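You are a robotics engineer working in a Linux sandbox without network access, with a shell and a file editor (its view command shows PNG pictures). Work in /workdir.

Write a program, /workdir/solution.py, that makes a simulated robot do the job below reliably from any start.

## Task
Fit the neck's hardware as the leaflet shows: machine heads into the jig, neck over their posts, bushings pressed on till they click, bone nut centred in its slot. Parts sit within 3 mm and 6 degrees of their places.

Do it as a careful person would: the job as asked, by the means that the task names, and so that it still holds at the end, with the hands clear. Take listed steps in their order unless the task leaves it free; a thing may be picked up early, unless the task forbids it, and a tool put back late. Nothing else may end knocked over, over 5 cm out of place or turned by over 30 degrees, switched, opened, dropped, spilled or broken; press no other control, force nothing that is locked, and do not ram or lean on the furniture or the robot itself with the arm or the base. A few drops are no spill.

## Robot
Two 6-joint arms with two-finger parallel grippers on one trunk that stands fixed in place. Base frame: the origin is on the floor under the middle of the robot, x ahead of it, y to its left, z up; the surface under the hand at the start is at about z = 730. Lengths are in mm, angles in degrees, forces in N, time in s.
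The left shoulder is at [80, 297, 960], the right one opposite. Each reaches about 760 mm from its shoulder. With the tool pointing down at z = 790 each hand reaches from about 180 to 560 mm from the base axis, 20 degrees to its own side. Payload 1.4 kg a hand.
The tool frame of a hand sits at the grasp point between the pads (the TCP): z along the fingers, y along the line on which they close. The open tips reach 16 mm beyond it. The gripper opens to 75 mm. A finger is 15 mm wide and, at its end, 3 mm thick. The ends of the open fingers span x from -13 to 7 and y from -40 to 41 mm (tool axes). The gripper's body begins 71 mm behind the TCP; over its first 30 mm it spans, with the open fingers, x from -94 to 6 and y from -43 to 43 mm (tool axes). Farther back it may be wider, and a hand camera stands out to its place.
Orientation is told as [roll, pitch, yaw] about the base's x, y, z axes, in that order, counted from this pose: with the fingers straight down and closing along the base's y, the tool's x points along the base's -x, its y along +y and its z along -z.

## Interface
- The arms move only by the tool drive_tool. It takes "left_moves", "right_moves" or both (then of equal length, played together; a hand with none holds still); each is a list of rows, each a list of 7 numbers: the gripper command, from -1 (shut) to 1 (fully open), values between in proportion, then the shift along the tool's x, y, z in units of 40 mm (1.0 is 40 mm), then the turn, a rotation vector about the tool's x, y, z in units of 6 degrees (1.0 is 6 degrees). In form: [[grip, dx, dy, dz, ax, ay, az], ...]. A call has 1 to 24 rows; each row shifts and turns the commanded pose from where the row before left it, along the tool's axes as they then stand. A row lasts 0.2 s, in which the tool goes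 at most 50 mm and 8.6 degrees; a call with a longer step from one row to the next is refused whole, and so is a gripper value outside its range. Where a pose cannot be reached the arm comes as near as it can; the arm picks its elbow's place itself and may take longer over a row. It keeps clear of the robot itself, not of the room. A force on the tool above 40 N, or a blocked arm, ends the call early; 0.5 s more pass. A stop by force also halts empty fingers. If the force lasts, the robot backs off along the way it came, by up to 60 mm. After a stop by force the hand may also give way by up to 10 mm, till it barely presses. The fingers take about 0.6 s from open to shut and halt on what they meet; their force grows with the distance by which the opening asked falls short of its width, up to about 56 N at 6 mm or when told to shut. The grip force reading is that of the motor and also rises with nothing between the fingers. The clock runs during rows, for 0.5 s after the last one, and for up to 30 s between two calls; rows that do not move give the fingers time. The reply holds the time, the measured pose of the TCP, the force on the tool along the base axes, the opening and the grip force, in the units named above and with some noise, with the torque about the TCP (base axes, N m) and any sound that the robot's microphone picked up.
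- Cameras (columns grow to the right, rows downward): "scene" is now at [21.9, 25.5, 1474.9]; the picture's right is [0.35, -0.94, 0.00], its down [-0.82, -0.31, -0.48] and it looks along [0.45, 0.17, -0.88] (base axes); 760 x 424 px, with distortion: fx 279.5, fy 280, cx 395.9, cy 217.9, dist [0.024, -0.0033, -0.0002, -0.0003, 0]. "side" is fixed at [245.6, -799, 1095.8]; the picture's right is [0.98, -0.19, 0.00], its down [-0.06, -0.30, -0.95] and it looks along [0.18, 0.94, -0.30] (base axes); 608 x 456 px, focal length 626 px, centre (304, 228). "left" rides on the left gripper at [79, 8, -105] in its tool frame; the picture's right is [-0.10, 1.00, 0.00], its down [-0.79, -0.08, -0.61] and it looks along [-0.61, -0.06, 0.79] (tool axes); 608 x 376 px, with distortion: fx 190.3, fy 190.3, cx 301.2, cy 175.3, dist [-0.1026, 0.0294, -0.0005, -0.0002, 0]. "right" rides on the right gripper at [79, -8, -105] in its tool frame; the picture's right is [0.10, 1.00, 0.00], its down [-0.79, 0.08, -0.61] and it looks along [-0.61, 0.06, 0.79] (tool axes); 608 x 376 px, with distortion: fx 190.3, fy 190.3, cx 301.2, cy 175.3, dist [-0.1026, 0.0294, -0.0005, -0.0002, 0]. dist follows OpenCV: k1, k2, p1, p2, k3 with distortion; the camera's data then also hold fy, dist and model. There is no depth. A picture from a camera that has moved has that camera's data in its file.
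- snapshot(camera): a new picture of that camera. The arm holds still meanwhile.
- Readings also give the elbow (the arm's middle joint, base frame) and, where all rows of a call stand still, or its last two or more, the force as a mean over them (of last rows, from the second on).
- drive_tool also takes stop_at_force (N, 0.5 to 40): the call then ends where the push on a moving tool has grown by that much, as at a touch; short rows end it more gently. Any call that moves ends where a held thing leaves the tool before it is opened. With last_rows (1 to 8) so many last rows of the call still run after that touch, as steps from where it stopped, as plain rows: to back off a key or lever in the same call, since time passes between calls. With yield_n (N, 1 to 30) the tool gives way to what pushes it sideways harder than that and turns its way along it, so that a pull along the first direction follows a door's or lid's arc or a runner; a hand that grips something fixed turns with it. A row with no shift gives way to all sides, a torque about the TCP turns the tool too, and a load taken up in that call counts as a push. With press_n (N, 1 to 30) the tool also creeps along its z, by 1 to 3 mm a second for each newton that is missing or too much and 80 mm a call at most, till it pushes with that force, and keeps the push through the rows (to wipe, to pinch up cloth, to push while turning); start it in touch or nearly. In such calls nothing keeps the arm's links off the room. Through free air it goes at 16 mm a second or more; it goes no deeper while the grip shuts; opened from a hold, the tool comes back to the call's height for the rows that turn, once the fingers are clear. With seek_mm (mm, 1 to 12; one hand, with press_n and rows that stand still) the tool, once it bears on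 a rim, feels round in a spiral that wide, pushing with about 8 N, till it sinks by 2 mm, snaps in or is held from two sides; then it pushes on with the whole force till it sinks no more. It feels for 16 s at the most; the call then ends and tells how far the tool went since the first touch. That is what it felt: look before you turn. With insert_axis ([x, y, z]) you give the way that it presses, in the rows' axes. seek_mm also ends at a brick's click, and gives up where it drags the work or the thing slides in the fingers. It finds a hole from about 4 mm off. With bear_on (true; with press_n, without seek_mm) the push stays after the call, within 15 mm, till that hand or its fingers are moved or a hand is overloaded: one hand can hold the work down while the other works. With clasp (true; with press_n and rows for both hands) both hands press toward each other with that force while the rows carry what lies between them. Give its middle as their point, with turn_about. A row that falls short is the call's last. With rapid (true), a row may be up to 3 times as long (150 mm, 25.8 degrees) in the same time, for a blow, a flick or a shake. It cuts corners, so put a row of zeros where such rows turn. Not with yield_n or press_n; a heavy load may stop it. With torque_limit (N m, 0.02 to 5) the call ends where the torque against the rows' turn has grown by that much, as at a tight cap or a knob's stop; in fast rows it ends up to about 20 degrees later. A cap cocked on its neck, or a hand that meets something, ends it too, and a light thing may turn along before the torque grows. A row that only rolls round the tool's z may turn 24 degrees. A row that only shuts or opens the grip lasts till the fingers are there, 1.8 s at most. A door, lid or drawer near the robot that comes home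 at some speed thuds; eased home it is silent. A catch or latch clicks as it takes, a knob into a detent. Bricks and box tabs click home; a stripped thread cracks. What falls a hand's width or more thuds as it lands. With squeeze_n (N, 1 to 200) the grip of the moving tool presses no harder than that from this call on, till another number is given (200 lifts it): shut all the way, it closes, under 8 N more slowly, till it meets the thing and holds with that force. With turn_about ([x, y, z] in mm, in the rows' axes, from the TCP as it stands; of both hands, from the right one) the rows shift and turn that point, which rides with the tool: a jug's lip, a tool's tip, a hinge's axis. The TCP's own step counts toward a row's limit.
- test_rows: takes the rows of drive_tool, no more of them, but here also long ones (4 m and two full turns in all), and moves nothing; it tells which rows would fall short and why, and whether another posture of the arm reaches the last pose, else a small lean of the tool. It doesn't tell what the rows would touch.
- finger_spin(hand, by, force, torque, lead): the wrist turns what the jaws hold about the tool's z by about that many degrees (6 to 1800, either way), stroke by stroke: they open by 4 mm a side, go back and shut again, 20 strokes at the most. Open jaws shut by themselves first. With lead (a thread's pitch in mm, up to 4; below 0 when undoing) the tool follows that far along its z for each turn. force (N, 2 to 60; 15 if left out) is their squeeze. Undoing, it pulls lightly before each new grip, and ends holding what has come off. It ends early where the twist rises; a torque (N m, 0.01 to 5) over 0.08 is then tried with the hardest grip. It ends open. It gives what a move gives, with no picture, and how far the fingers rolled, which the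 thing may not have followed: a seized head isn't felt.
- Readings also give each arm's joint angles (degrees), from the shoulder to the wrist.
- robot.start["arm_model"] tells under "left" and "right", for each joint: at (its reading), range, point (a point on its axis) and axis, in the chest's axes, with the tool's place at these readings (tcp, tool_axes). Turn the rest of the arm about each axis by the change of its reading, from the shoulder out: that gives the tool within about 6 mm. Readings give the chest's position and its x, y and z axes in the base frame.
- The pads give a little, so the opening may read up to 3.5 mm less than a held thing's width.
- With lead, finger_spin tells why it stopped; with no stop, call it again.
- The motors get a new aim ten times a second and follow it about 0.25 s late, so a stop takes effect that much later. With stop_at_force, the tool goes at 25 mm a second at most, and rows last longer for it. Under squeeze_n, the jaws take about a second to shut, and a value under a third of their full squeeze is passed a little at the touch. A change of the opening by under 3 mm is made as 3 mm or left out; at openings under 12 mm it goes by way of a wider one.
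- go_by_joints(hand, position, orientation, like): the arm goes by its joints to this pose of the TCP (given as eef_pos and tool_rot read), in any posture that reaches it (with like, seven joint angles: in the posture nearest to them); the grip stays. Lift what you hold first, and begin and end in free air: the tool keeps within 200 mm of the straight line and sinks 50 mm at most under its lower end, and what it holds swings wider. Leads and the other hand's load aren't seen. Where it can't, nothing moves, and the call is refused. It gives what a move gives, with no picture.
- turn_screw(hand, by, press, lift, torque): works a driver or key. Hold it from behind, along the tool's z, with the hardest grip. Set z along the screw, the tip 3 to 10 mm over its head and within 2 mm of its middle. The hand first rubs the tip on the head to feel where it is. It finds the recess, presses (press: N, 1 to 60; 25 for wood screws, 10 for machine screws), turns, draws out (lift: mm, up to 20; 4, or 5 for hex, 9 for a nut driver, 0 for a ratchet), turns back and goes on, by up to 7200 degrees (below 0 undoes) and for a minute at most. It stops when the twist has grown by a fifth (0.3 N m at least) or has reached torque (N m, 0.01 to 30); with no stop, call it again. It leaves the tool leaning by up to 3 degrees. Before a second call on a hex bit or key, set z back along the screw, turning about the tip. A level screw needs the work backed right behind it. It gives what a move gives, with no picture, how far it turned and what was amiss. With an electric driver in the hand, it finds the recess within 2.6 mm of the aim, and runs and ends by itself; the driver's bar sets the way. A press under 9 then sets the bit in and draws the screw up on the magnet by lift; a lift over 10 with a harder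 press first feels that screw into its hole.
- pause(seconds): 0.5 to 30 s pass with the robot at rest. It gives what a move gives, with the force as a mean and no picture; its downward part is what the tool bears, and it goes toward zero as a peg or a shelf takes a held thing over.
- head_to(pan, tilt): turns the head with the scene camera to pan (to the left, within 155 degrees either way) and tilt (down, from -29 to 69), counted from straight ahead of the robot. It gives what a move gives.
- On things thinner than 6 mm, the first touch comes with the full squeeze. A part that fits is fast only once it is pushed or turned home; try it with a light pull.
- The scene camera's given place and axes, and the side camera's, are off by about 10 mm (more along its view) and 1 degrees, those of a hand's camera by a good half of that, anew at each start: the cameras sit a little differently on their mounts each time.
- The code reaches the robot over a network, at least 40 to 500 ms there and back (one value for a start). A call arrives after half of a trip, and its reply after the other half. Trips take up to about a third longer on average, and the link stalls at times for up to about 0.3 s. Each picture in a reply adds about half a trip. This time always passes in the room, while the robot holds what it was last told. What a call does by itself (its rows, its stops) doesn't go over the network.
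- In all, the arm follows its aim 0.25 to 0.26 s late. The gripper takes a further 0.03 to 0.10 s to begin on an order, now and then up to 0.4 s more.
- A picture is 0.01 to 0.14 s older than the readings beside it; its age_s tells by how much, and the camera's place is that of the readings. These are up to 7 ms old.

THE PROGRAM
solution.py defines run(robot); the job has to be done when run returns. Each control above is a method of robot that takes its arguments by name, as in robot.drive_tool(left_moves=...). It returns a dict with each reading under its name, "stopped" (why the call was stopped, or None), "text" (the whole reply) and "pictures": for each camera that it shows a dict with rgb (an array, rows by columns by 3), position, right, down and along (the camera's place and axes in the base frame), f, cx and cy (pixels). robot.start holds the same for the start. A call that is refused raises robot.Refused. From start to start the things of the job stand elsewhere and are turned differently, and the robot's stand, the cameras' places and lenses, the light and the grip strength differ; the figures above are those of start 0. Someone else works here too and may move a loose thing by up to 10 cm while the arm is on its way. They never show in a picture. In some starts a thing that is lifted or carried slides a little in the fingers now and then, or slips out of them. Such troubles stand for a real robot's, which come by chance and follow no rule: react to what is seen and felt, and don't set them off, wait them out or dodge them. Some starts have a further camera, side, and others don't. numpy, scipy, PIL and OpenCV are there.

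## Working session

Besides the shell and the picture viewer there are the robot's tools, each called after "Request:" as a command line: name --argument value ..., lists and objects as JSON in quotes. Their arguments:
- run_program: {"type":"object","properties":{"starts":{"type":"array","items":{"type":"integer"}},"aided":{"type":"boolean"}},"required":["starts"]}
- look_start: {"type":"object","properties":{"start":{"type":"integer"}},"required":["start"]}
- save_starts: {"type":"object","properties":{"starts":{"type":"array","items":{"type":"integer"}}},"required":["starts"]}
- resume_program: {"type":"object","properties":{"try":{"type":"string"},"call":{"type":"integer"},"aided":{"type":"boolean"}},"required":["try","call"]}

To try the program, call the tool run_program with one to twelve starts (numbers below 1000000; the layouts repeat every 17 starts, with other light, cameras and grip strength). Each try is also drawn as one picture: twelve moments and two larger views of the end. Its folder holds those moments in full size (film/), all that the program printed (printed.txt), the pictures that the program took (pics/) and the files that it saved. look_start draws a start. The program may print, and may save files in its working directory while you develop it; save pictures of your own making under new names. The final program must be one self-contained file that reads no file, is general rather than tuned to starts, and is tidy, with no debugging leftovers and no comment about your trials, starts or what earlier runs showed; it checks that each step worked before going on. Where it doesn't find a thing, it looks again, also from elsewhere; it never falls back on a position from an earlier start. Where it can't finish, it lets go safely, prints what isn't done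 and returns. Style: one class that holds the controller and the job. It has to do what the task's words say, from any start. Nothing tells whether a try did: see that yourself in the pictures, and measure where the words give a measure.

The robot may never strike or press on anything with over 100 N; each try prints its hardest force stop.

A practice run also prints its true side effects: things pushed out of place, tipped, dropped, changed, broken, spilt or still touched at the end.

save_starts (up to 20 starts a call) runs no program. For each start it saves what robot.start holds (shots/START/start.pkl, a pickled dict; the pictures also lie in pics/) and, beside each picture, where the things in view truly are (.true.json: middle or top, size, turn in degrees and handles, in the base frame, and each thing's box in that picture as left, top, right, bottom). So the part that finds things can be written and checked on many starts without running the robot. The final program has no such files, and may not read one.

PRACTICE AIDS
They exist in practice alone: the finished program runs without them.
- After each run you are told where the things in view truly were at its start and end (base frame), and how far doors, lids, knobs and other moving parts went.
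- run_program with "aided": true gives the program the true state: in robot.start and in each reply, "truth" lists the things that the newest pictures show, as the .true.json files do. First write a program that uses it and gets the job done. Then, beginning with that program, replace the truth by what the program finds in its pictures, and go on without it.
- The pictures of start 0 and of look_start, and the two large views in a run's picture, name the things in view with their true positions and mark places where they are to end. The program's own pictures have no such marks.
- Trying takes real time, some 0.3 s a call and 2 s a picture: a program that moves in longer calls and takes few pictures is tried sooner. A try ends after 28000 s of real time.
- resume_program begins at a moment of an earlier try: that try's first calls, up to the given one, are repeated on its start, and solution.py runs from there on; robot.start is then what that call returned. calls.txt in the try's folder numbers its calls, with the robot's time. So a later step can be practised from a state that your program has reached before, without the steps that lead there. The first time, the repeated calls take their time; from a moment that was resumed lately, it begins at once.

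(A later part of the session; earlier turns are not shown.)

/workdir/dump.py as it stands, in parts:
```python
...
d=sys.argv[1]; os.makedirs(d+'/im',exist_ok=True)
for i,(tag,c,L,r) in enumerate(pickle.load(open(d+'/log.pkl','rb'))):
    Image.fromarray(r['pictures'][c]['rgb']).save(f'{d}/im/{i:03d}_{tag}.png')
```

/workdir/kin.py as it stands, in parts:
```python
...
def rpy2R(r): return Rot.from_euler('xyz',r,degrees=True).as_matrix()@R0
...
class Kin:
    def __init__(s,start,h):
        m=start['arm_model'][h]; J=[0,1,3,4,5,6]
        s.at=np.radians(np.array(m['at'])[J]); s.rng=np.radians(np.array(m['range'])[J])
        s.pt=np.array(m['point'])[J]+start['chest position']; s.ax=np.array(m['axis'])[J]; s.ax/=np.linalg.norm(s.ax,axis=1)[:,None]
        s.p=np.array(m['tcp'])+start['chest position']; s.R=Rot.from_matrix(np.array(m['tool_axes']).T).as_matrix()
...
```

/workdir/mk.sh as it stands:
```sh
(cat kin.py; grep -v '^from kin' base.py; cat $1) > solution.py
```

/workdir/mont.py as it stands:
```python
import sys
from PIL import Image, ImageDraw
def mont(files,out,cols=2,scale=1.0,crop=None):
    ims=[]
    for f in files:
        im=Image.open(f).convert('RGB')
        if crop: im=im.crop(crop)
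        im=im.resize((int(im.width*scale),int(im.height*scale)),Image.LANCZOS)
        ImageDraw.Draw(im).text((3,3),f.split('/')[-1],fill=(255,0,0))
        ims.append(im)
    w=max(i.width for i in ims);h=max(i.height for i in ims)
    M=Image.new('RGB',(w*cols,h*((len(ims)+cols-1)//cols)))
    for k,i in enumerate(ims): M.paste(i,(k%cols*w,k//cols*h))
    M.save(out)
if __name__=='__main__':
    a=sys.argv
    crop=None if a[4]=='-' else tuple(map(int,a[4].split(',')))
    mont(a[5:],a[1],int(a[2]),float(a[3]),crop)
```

View /workdir/v/a.png

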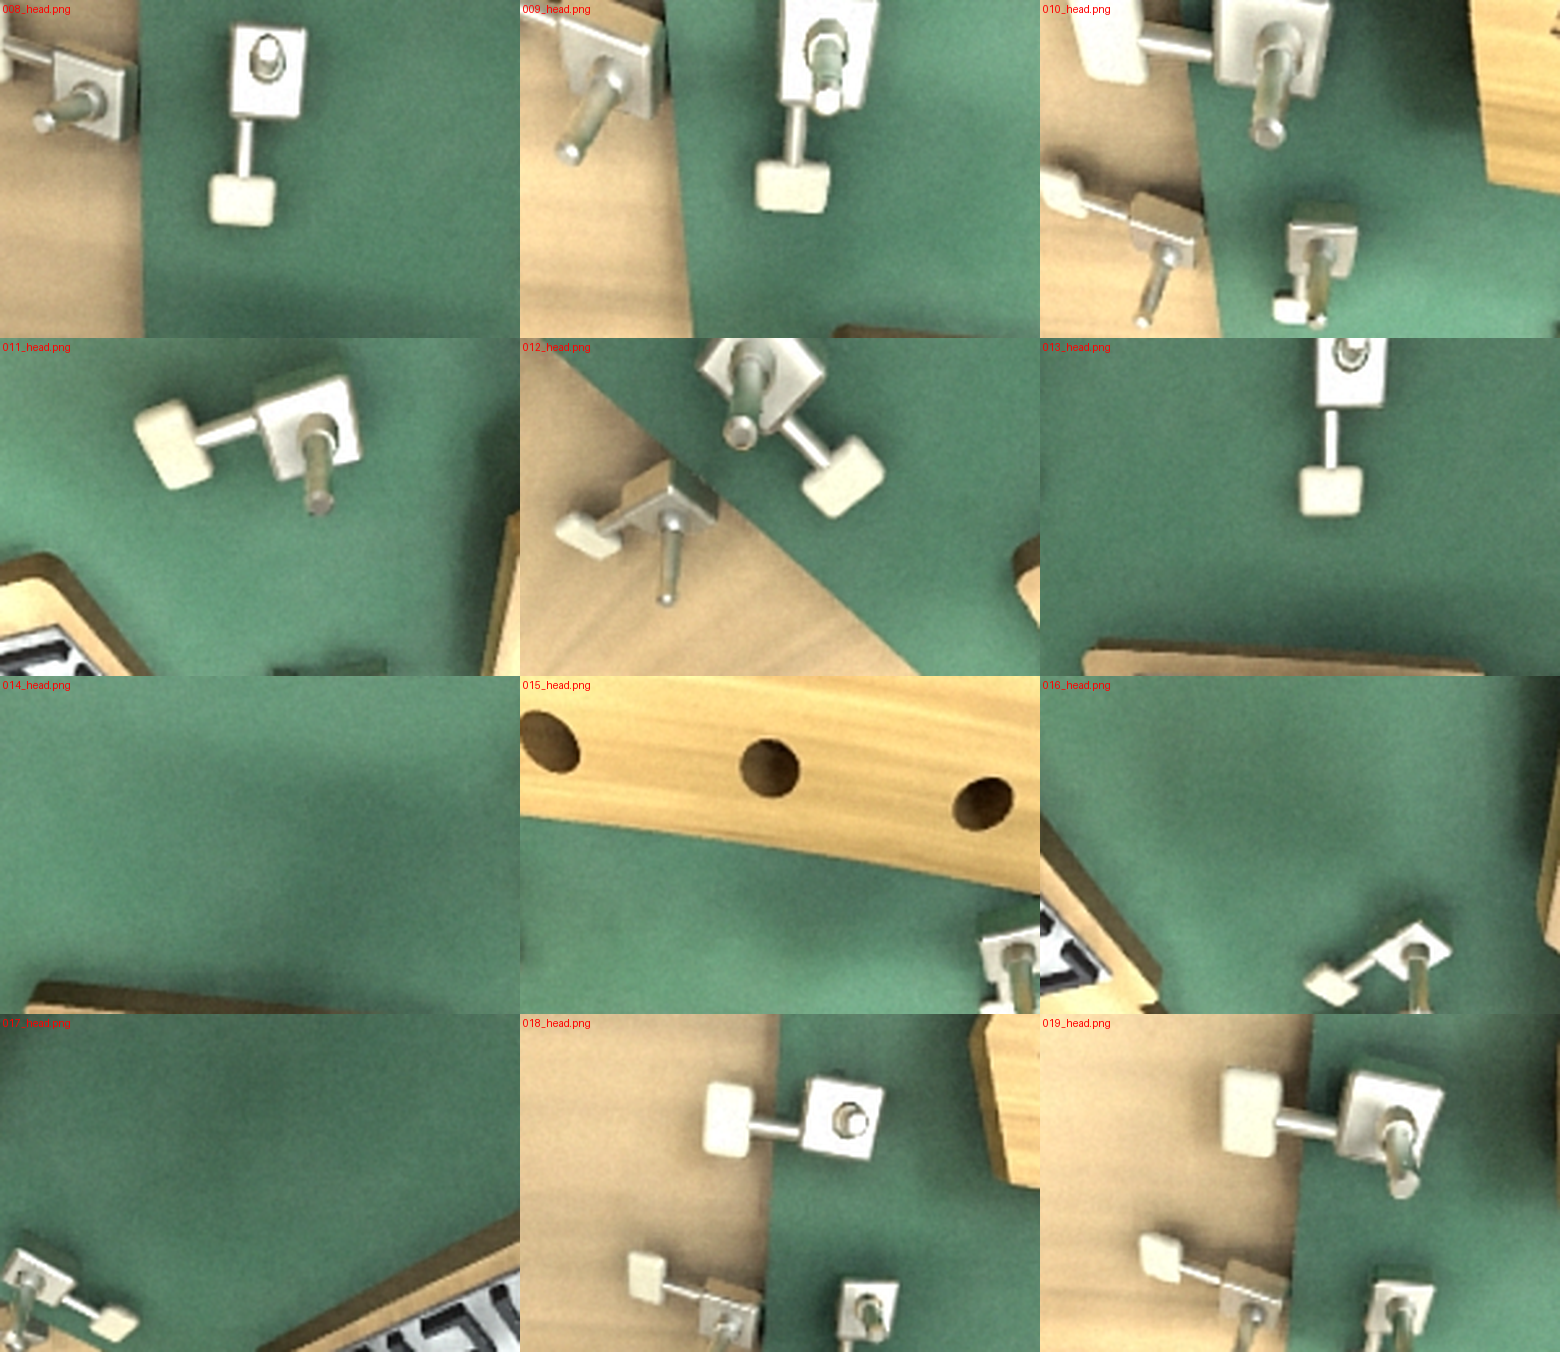

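View /workdir/v/b.png

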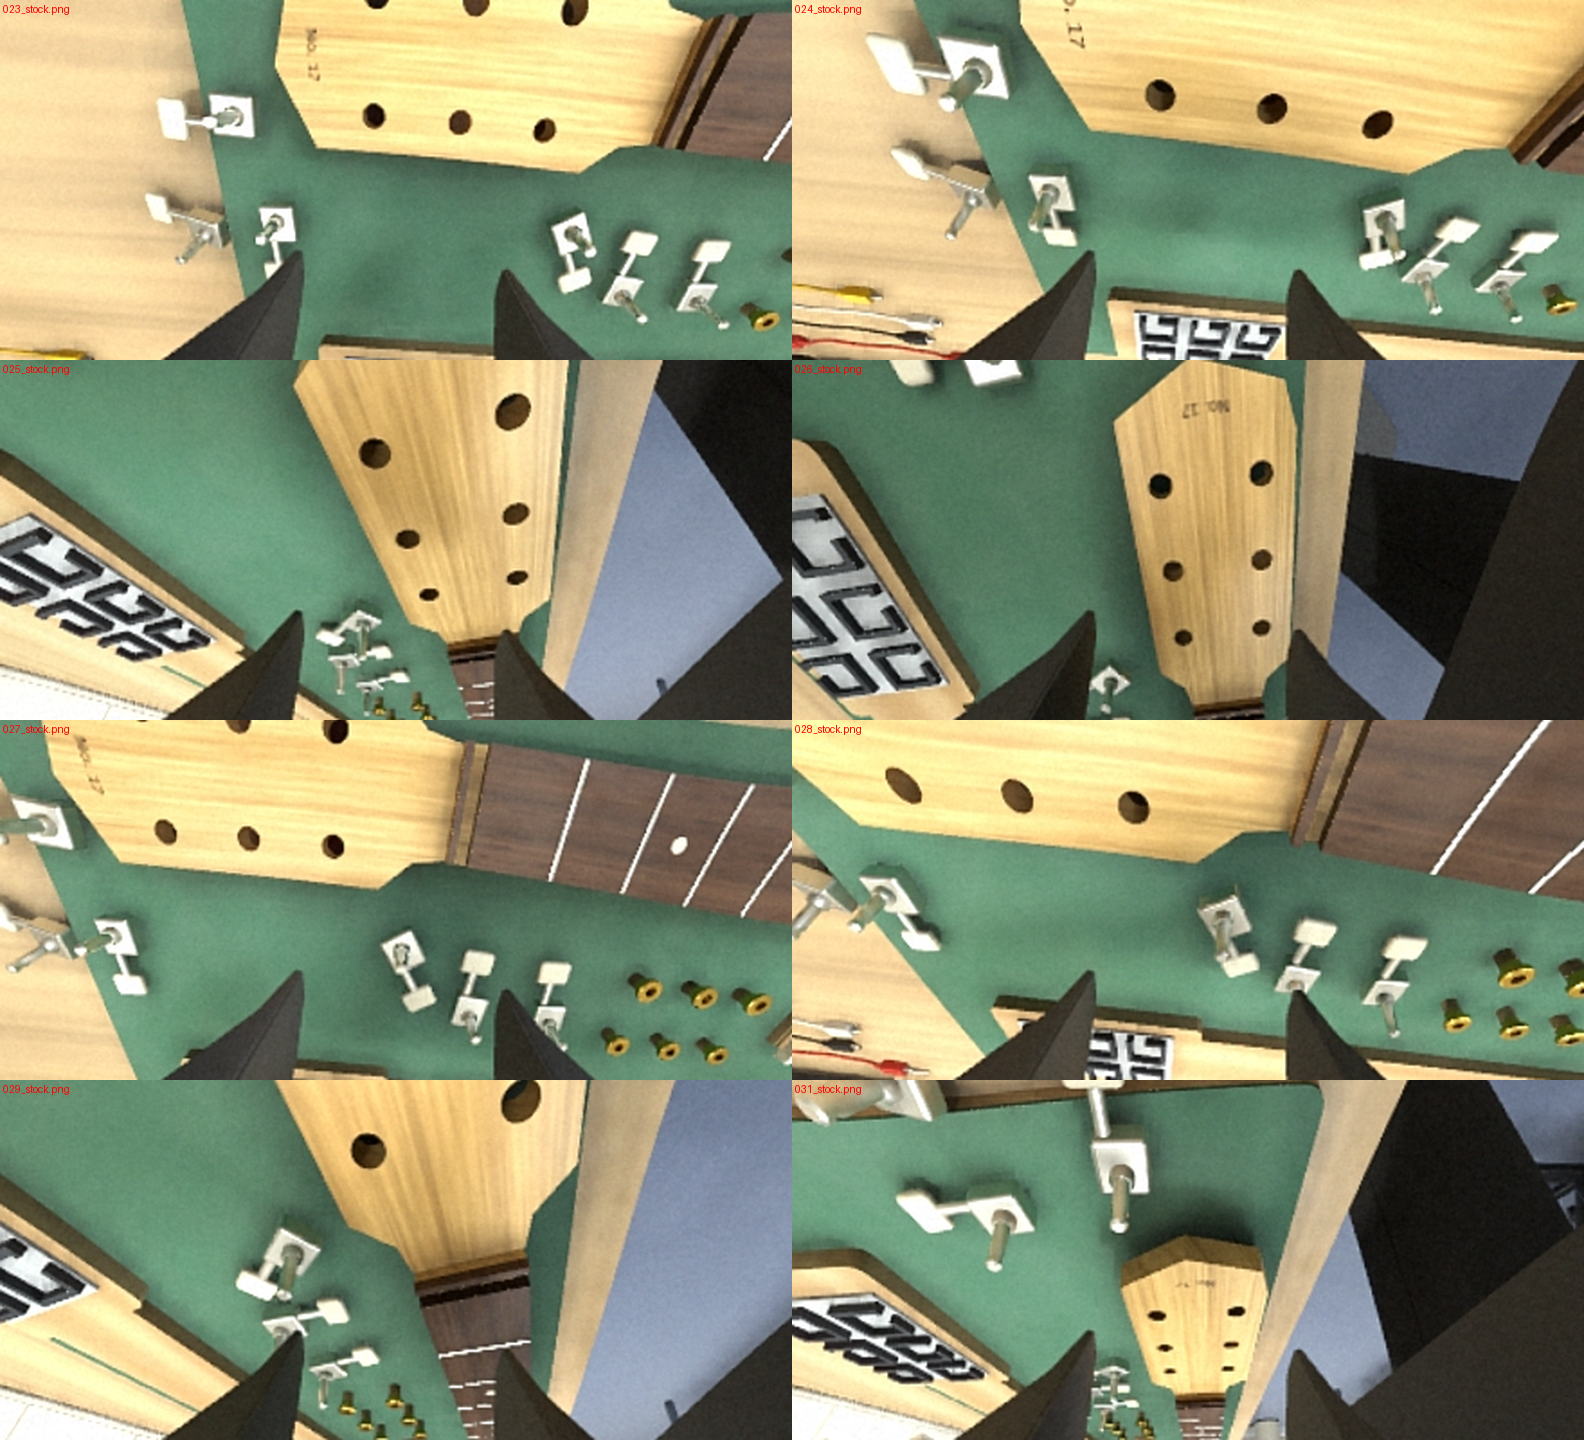

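```bash
cd /workdir; P=runs/005_start0/im; python3 mont.py v/a.png 3 2.0 170,0,430,150 $P/03[3-9]*.png $P/04[0-7]*.png
```

```text
(no output)
```

View /workdir/v/a.png

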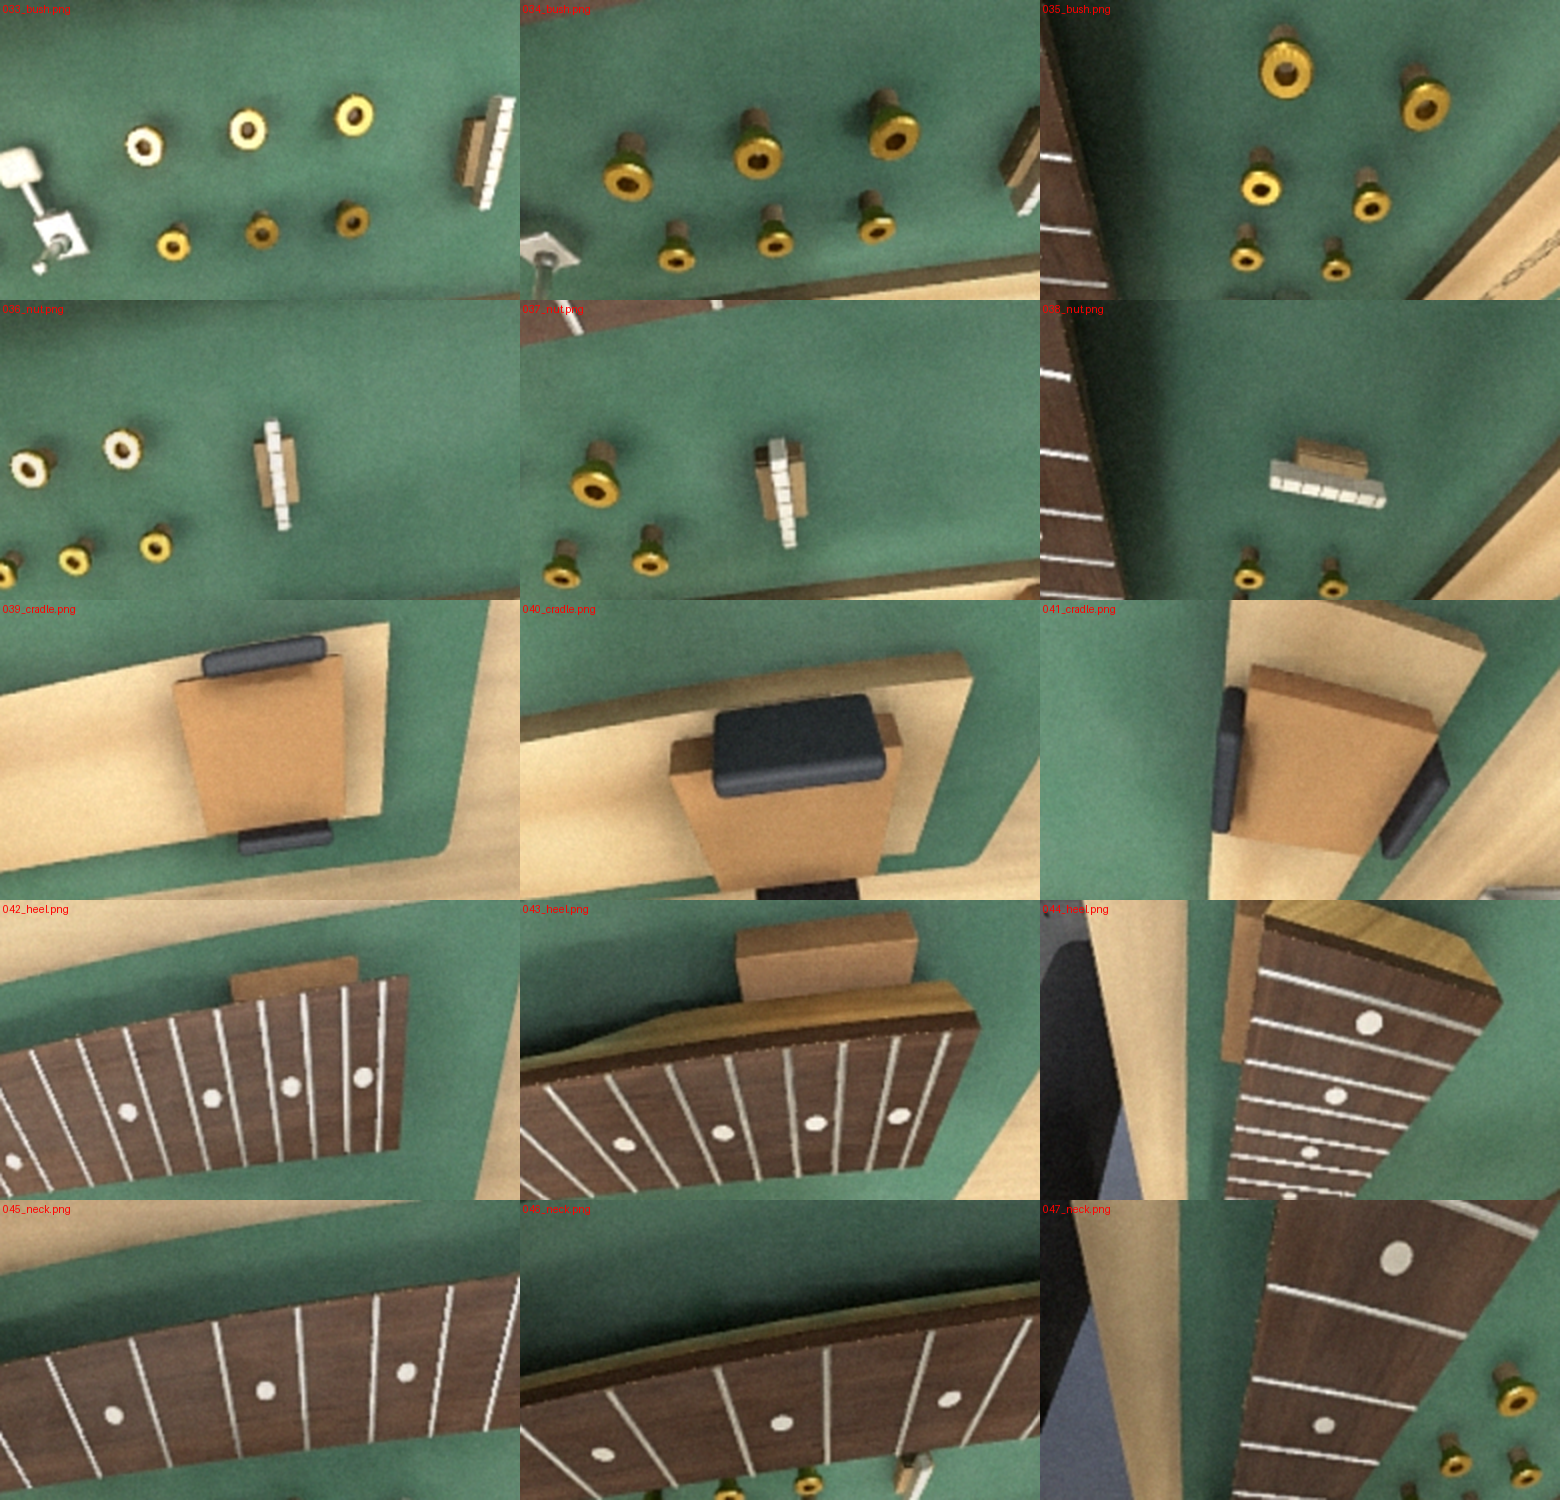

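```bash
cd /workdir
cat > ortho.py <<'E'
import pickle,sys,cv2,numpy as np
from kin import *
def proj(pic,X,T=None):
    R=np.array([pic['right'],pic['down'],pic['along']]).T if T is None else T[0]; p=pic['position'] if T is None else T[1]
    c=(X-p)@R; z=np.maximum(c[...,2],1e-3); x=c[...,0]/z;y=c[...,1]/z; k=pic.get('dist',np.zeros(5)); r=np.minimum(x*x+y*y,9); f=1+k[0]*r+k[1]*r*r
    return np.stack([pic['f']*(x*f+2*k[2]*x*y+k[3]*(r+2*x*x))+pic['cx'],pic.get('fy',pic['f'])*(y*f+k[2]*(r+2*y*y)+2*k[3]*x*y)+pic['cy']],-1)
def ortho(pic,x0,x1,y0,y1,z,s=6,T=None,grid=10):
    X,Y=np.meshgrid(np.arange(x0,x1,1/s),np.arange(y0,y1,1/s),indexing='ij')
    uv=proj(pic,np.stack([X,Y,X*0+z],-1),T).astype('f4')
    im=cv2.remap(pic['rgb'],uv[...,0],uv[...,1],cv2.INTER_CUBIC)
    if grid:
      for x in range(int(np.ceil(x0/grid))*grid,int(x1),grid):
        for y in range(int(np.ceil(y0/grid))*grid,int(y1),grid):
            cv2.circle(im,(int((y-y0)*s),int((x-x0)*s)),1,(255,0,0),-1)
        cv2.putText(im,str(x),(0,int((x-x0)*s)),0,0.35,(255,0,255))
      for y in range(int(np.ceil(y0/grid))*grid,int(y1),grid): cv2.putText(im,str(y),(int((y-y0)*s)-10,10),0,0.35,(255,0,255))
    return im
def load(d):
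    return [(tag,c,L,r['pictures'][c],r.get('truth')) for tag,c,L,r in pickle.load(open(d+'/log.pkl','rb'))]
def save(f,im): cv2.imwrite(f,np.ascontiguousarray(im[...,::-1]))
E
python3 -c "
from ortho import *
D=load('runs/005_start0')
a=ortho(D[1][3],420,560,-200,0,752,5); b=ortho(D[26][3],210,350,-200,0,768,5)
c=ortho(D[39][3],420,560,320,520,762,5); d=ortho(D[42][3],210,350,300,500,777,5)
save('v/a.png',np.vstack([np.hstack([a,c]),np.hstack([b,d])]))
"
```

```text
(no output)
```

View /workdir/v/a.png

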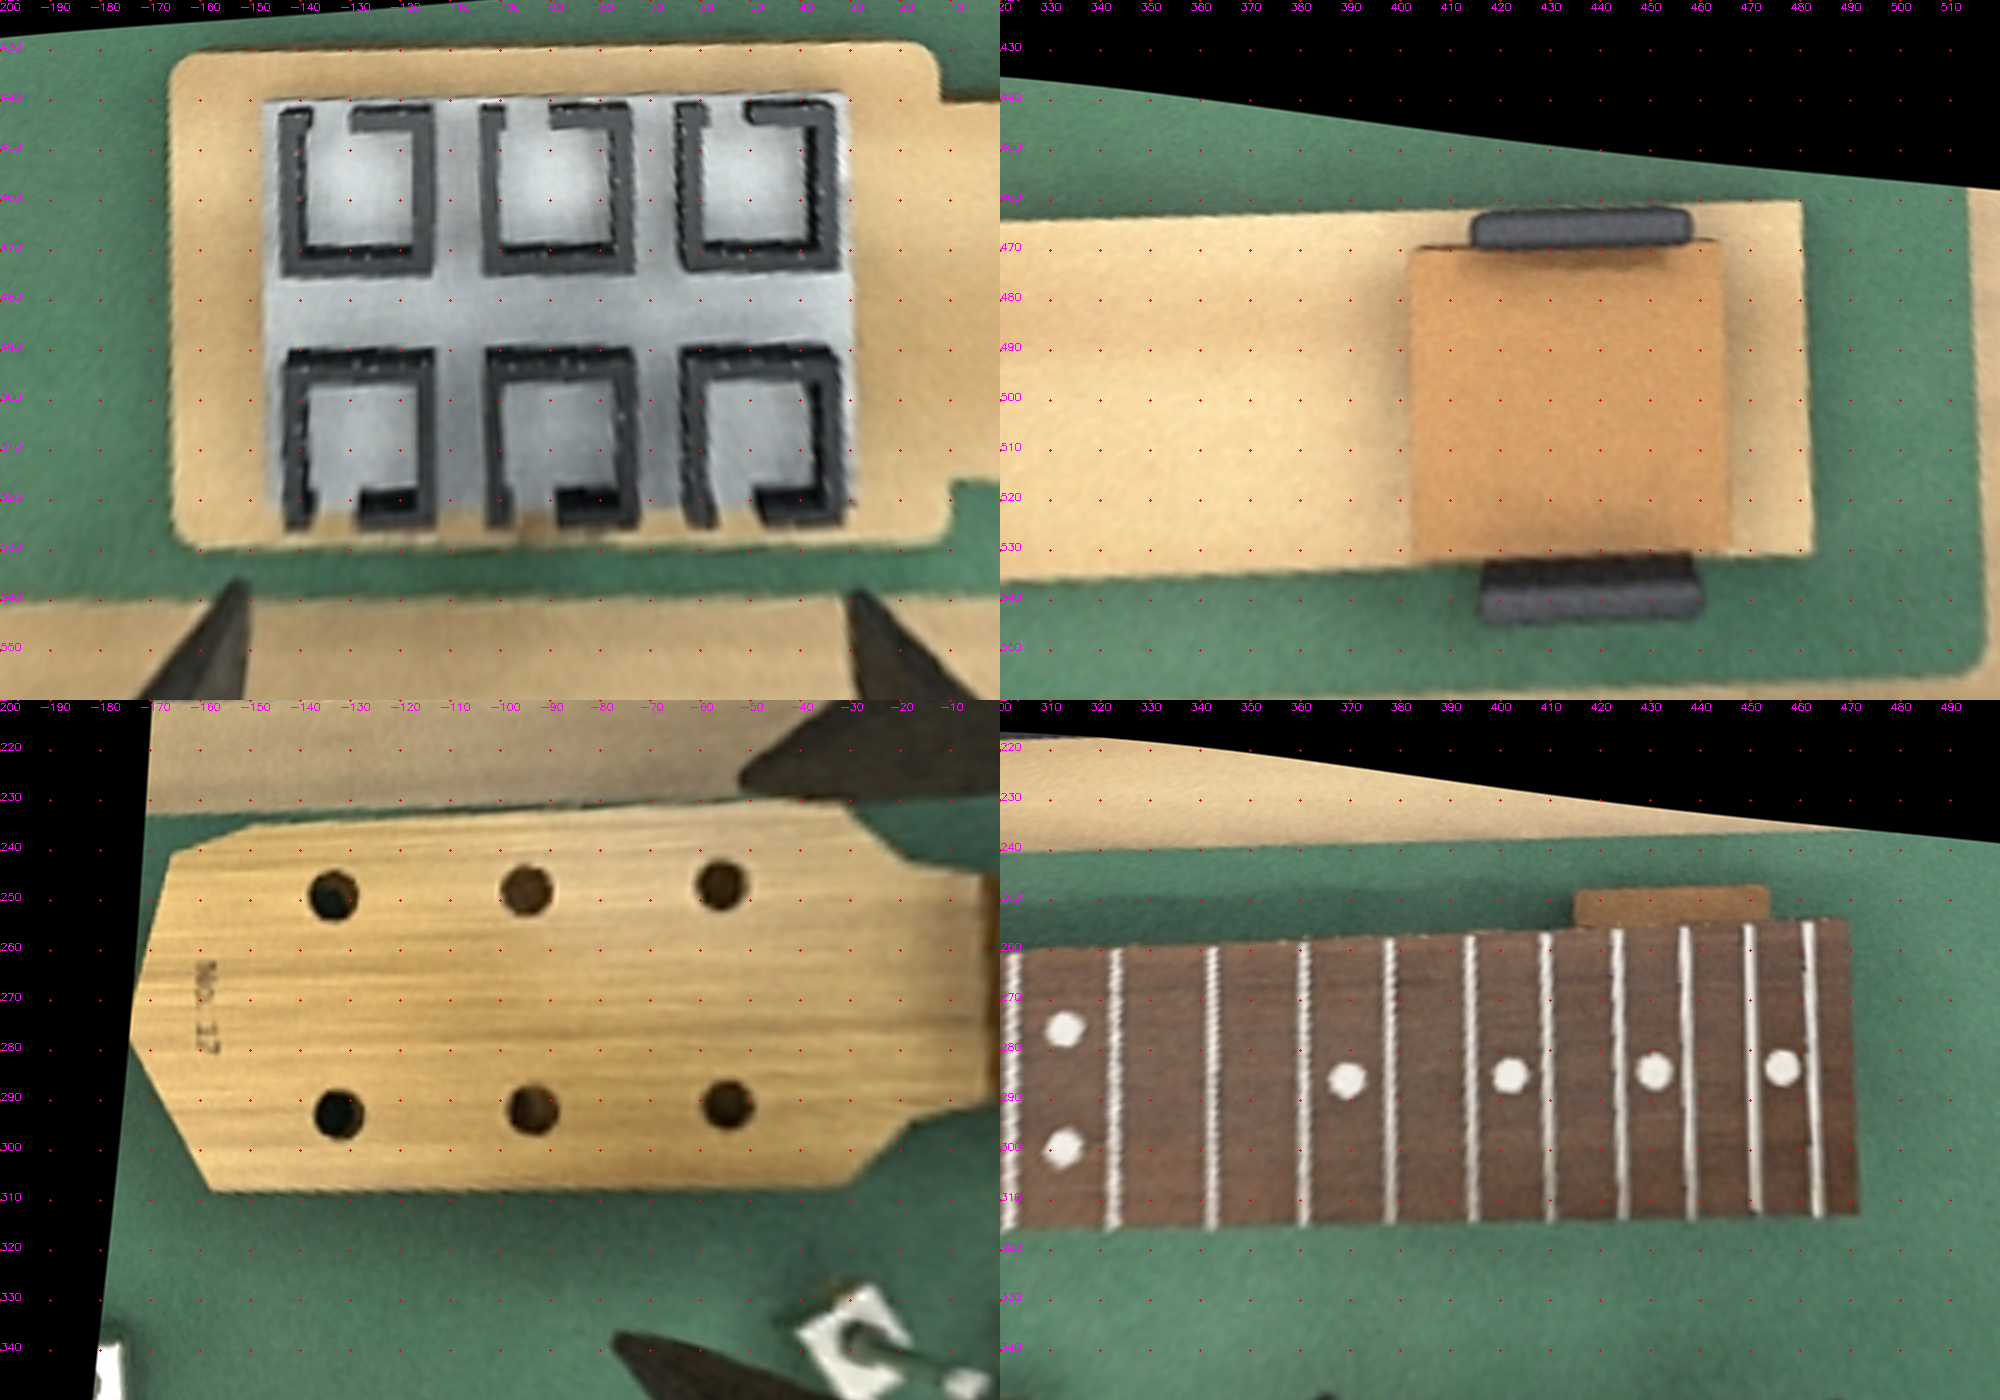

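```bash
cd /workdir; python3 -c "
from ortho import *
np.set_printoptions(suppress=True,linewidth=200,precision=2)
ims=[]
for s in range(17):
    st=pickle.load(open(f'shots/{s}/start.pkl','rb'))
    for h in ('left','right'):
        p=st['pictures'][h]; R=rpy2R(st[h+'_tool_rot']); 
        if s<8: print(s,h,R.T@(p['position']-st[h+'_eef_pos']),R.T@p['along'],R.T@p['right'],p['f'],p['fy'],p['cx'],p['cy'],p['dist']*100,p['rgb'].shape)
    if s<12: ims.append(cv2.resize(st['pictures']['right']['rgb'][100:376,110:490],None,fx=1.05,fy=1.05))
save('v/a.png',np.vstack([np.hstack(ims[i:i+4]) for i in (0,4,8)]))
"
```

```text
0 left [  79.36    5.77 -105.71] [-0.61 -0.06  0.79] [-0.1  1.   0. ] 190.3 190.3 301.2 175.3 [-10.26   2.94  -0.05  -0.02   0.  ] (376, 608, 3)
0 right [  80.17   -7.45 -104.57] [-0.61  0.06  0.79] [0.1 1.  0. ] 190.3 190.3 301.2 175.3 [-10.26   2.94  -0.05  -0.02   0.  ] (376, 608, 3)
1 left [  78.1     8.63 -105.52] [-0.61 -0.06  0.79] [-0.1  1.  -0. ] 190.3 190.3 301.2 175.3 [-10.26   2.94  -0.05  -0.02   0.  ] (376, 608, 3)
1 right [  78.73   -8.44 -104.71] [-0.61  0.06  0.79] [ 0.1  1.  -0. ] 190.3 190.3 301.2 175.3 [-10.26   2.94  -0.05  -0.02   0.  ] (376, 608, 3)
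2 left [  79.24    5.7  -105.76] [-0.61 -0.06  0.79] [-0.1  1.  -0. ] 190.3 190.3 301.2 175.3 [-10.26   2.94  -0.05  -0.02   0.  ] (376, 608, 3)
2 right [  80.08   -8.13 -105.1 ] [-0.61  0.06  0.79] [ 0.1  1.  -0. ] 190.3 190.3 301.2 175.3 [-10.26   2.94  -0.05  -0.02   0.  ] (376, 608, 3)
3 left [  78.83    9.75 -105.66] [-0.61 -0.06  0.79] [-0.1  1.   0. ] 190.3 190.3 301.2 175.3 [-10.26   2.94  -0.05  -0.02   0.  ] (376, 608, 3)
3 right [  78.05   -7.86 -104.87] [-0.61  0.06  0.79] [ 0.1  1.  -0. ] 190.3 190.3 301.2 175.3 [-10.26   2.94  -0.05  -0.02   0.  ] (376, 608, 3)
4 left [  78.06    7.04 -105.8 ] [-0.61 -0.06  0.79] [-0.1  1.  -0. ] 190.3 190.3 301.2 175.3 [-10.26   2.94  -0.05  -0.02   0.  ] (376, 608, 3)
4 right [  79.52   -8.68 -104.89] [-0.61  0.06  0.79] [ 0.1  1.  -0. ] 190.3 190.3 301.2 175.3 [-10.26   2.94  -0.05  -0.02   0.  ] (376, 608, 3)
5 left [  80.73    7.23 -105.77] [-0.61 -0.06  0.79] [-0.09  1.    0.  ] 190.3 190.3 301.2 175.3 [-10.26   2.94  -0.05  -0.02   0.  ] (376, 608, 3)
5 right [  79.39   -7.22 -104.54] [-0.61  0.06  0.79] [ 0.1   0.99 -0.  ] 190.3 190.3 301.2 175.3 [-10.26   2.94  -0.05  -0.02   0.  ] (376, 608, 3)
6 left [  78.5     5.87 -105.39] [-0.61 -0.06  0.79] [-0.1  1.  -0. ] 190.3 190.3 301.2 175.3 [-10.26   2.94  -0.05  -0.02   0.  ] (376, 608, 3)
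6 right [  79.86   -8.19 -104.59] [-0.61  0.06  0.79] [ 0.1  1.  -0. ] 190.3 190.3 301.2 175.3 [-10.26   2.94  -0.05  -0.02   0.  ] (376, 608, 3)
7 left [  80.02    5.93 -105.27] [-0.61 -0.06  0.79] [-0.1  1.  -0. ] 190.3 190.3 301.2 175.3 [-10.26   2.94  -0.05  -0.02   0.  ] (376, 608, 3)
7 right [  79.95   -7.6  -104.92] [-0.61  0.06  0.79] [ 0.1  1.  -0. ] 190.3 190.3 301.2 175.3 [-10.26   2.94  -0.05  -0.02   0.  ] (376, 608, 3)
```

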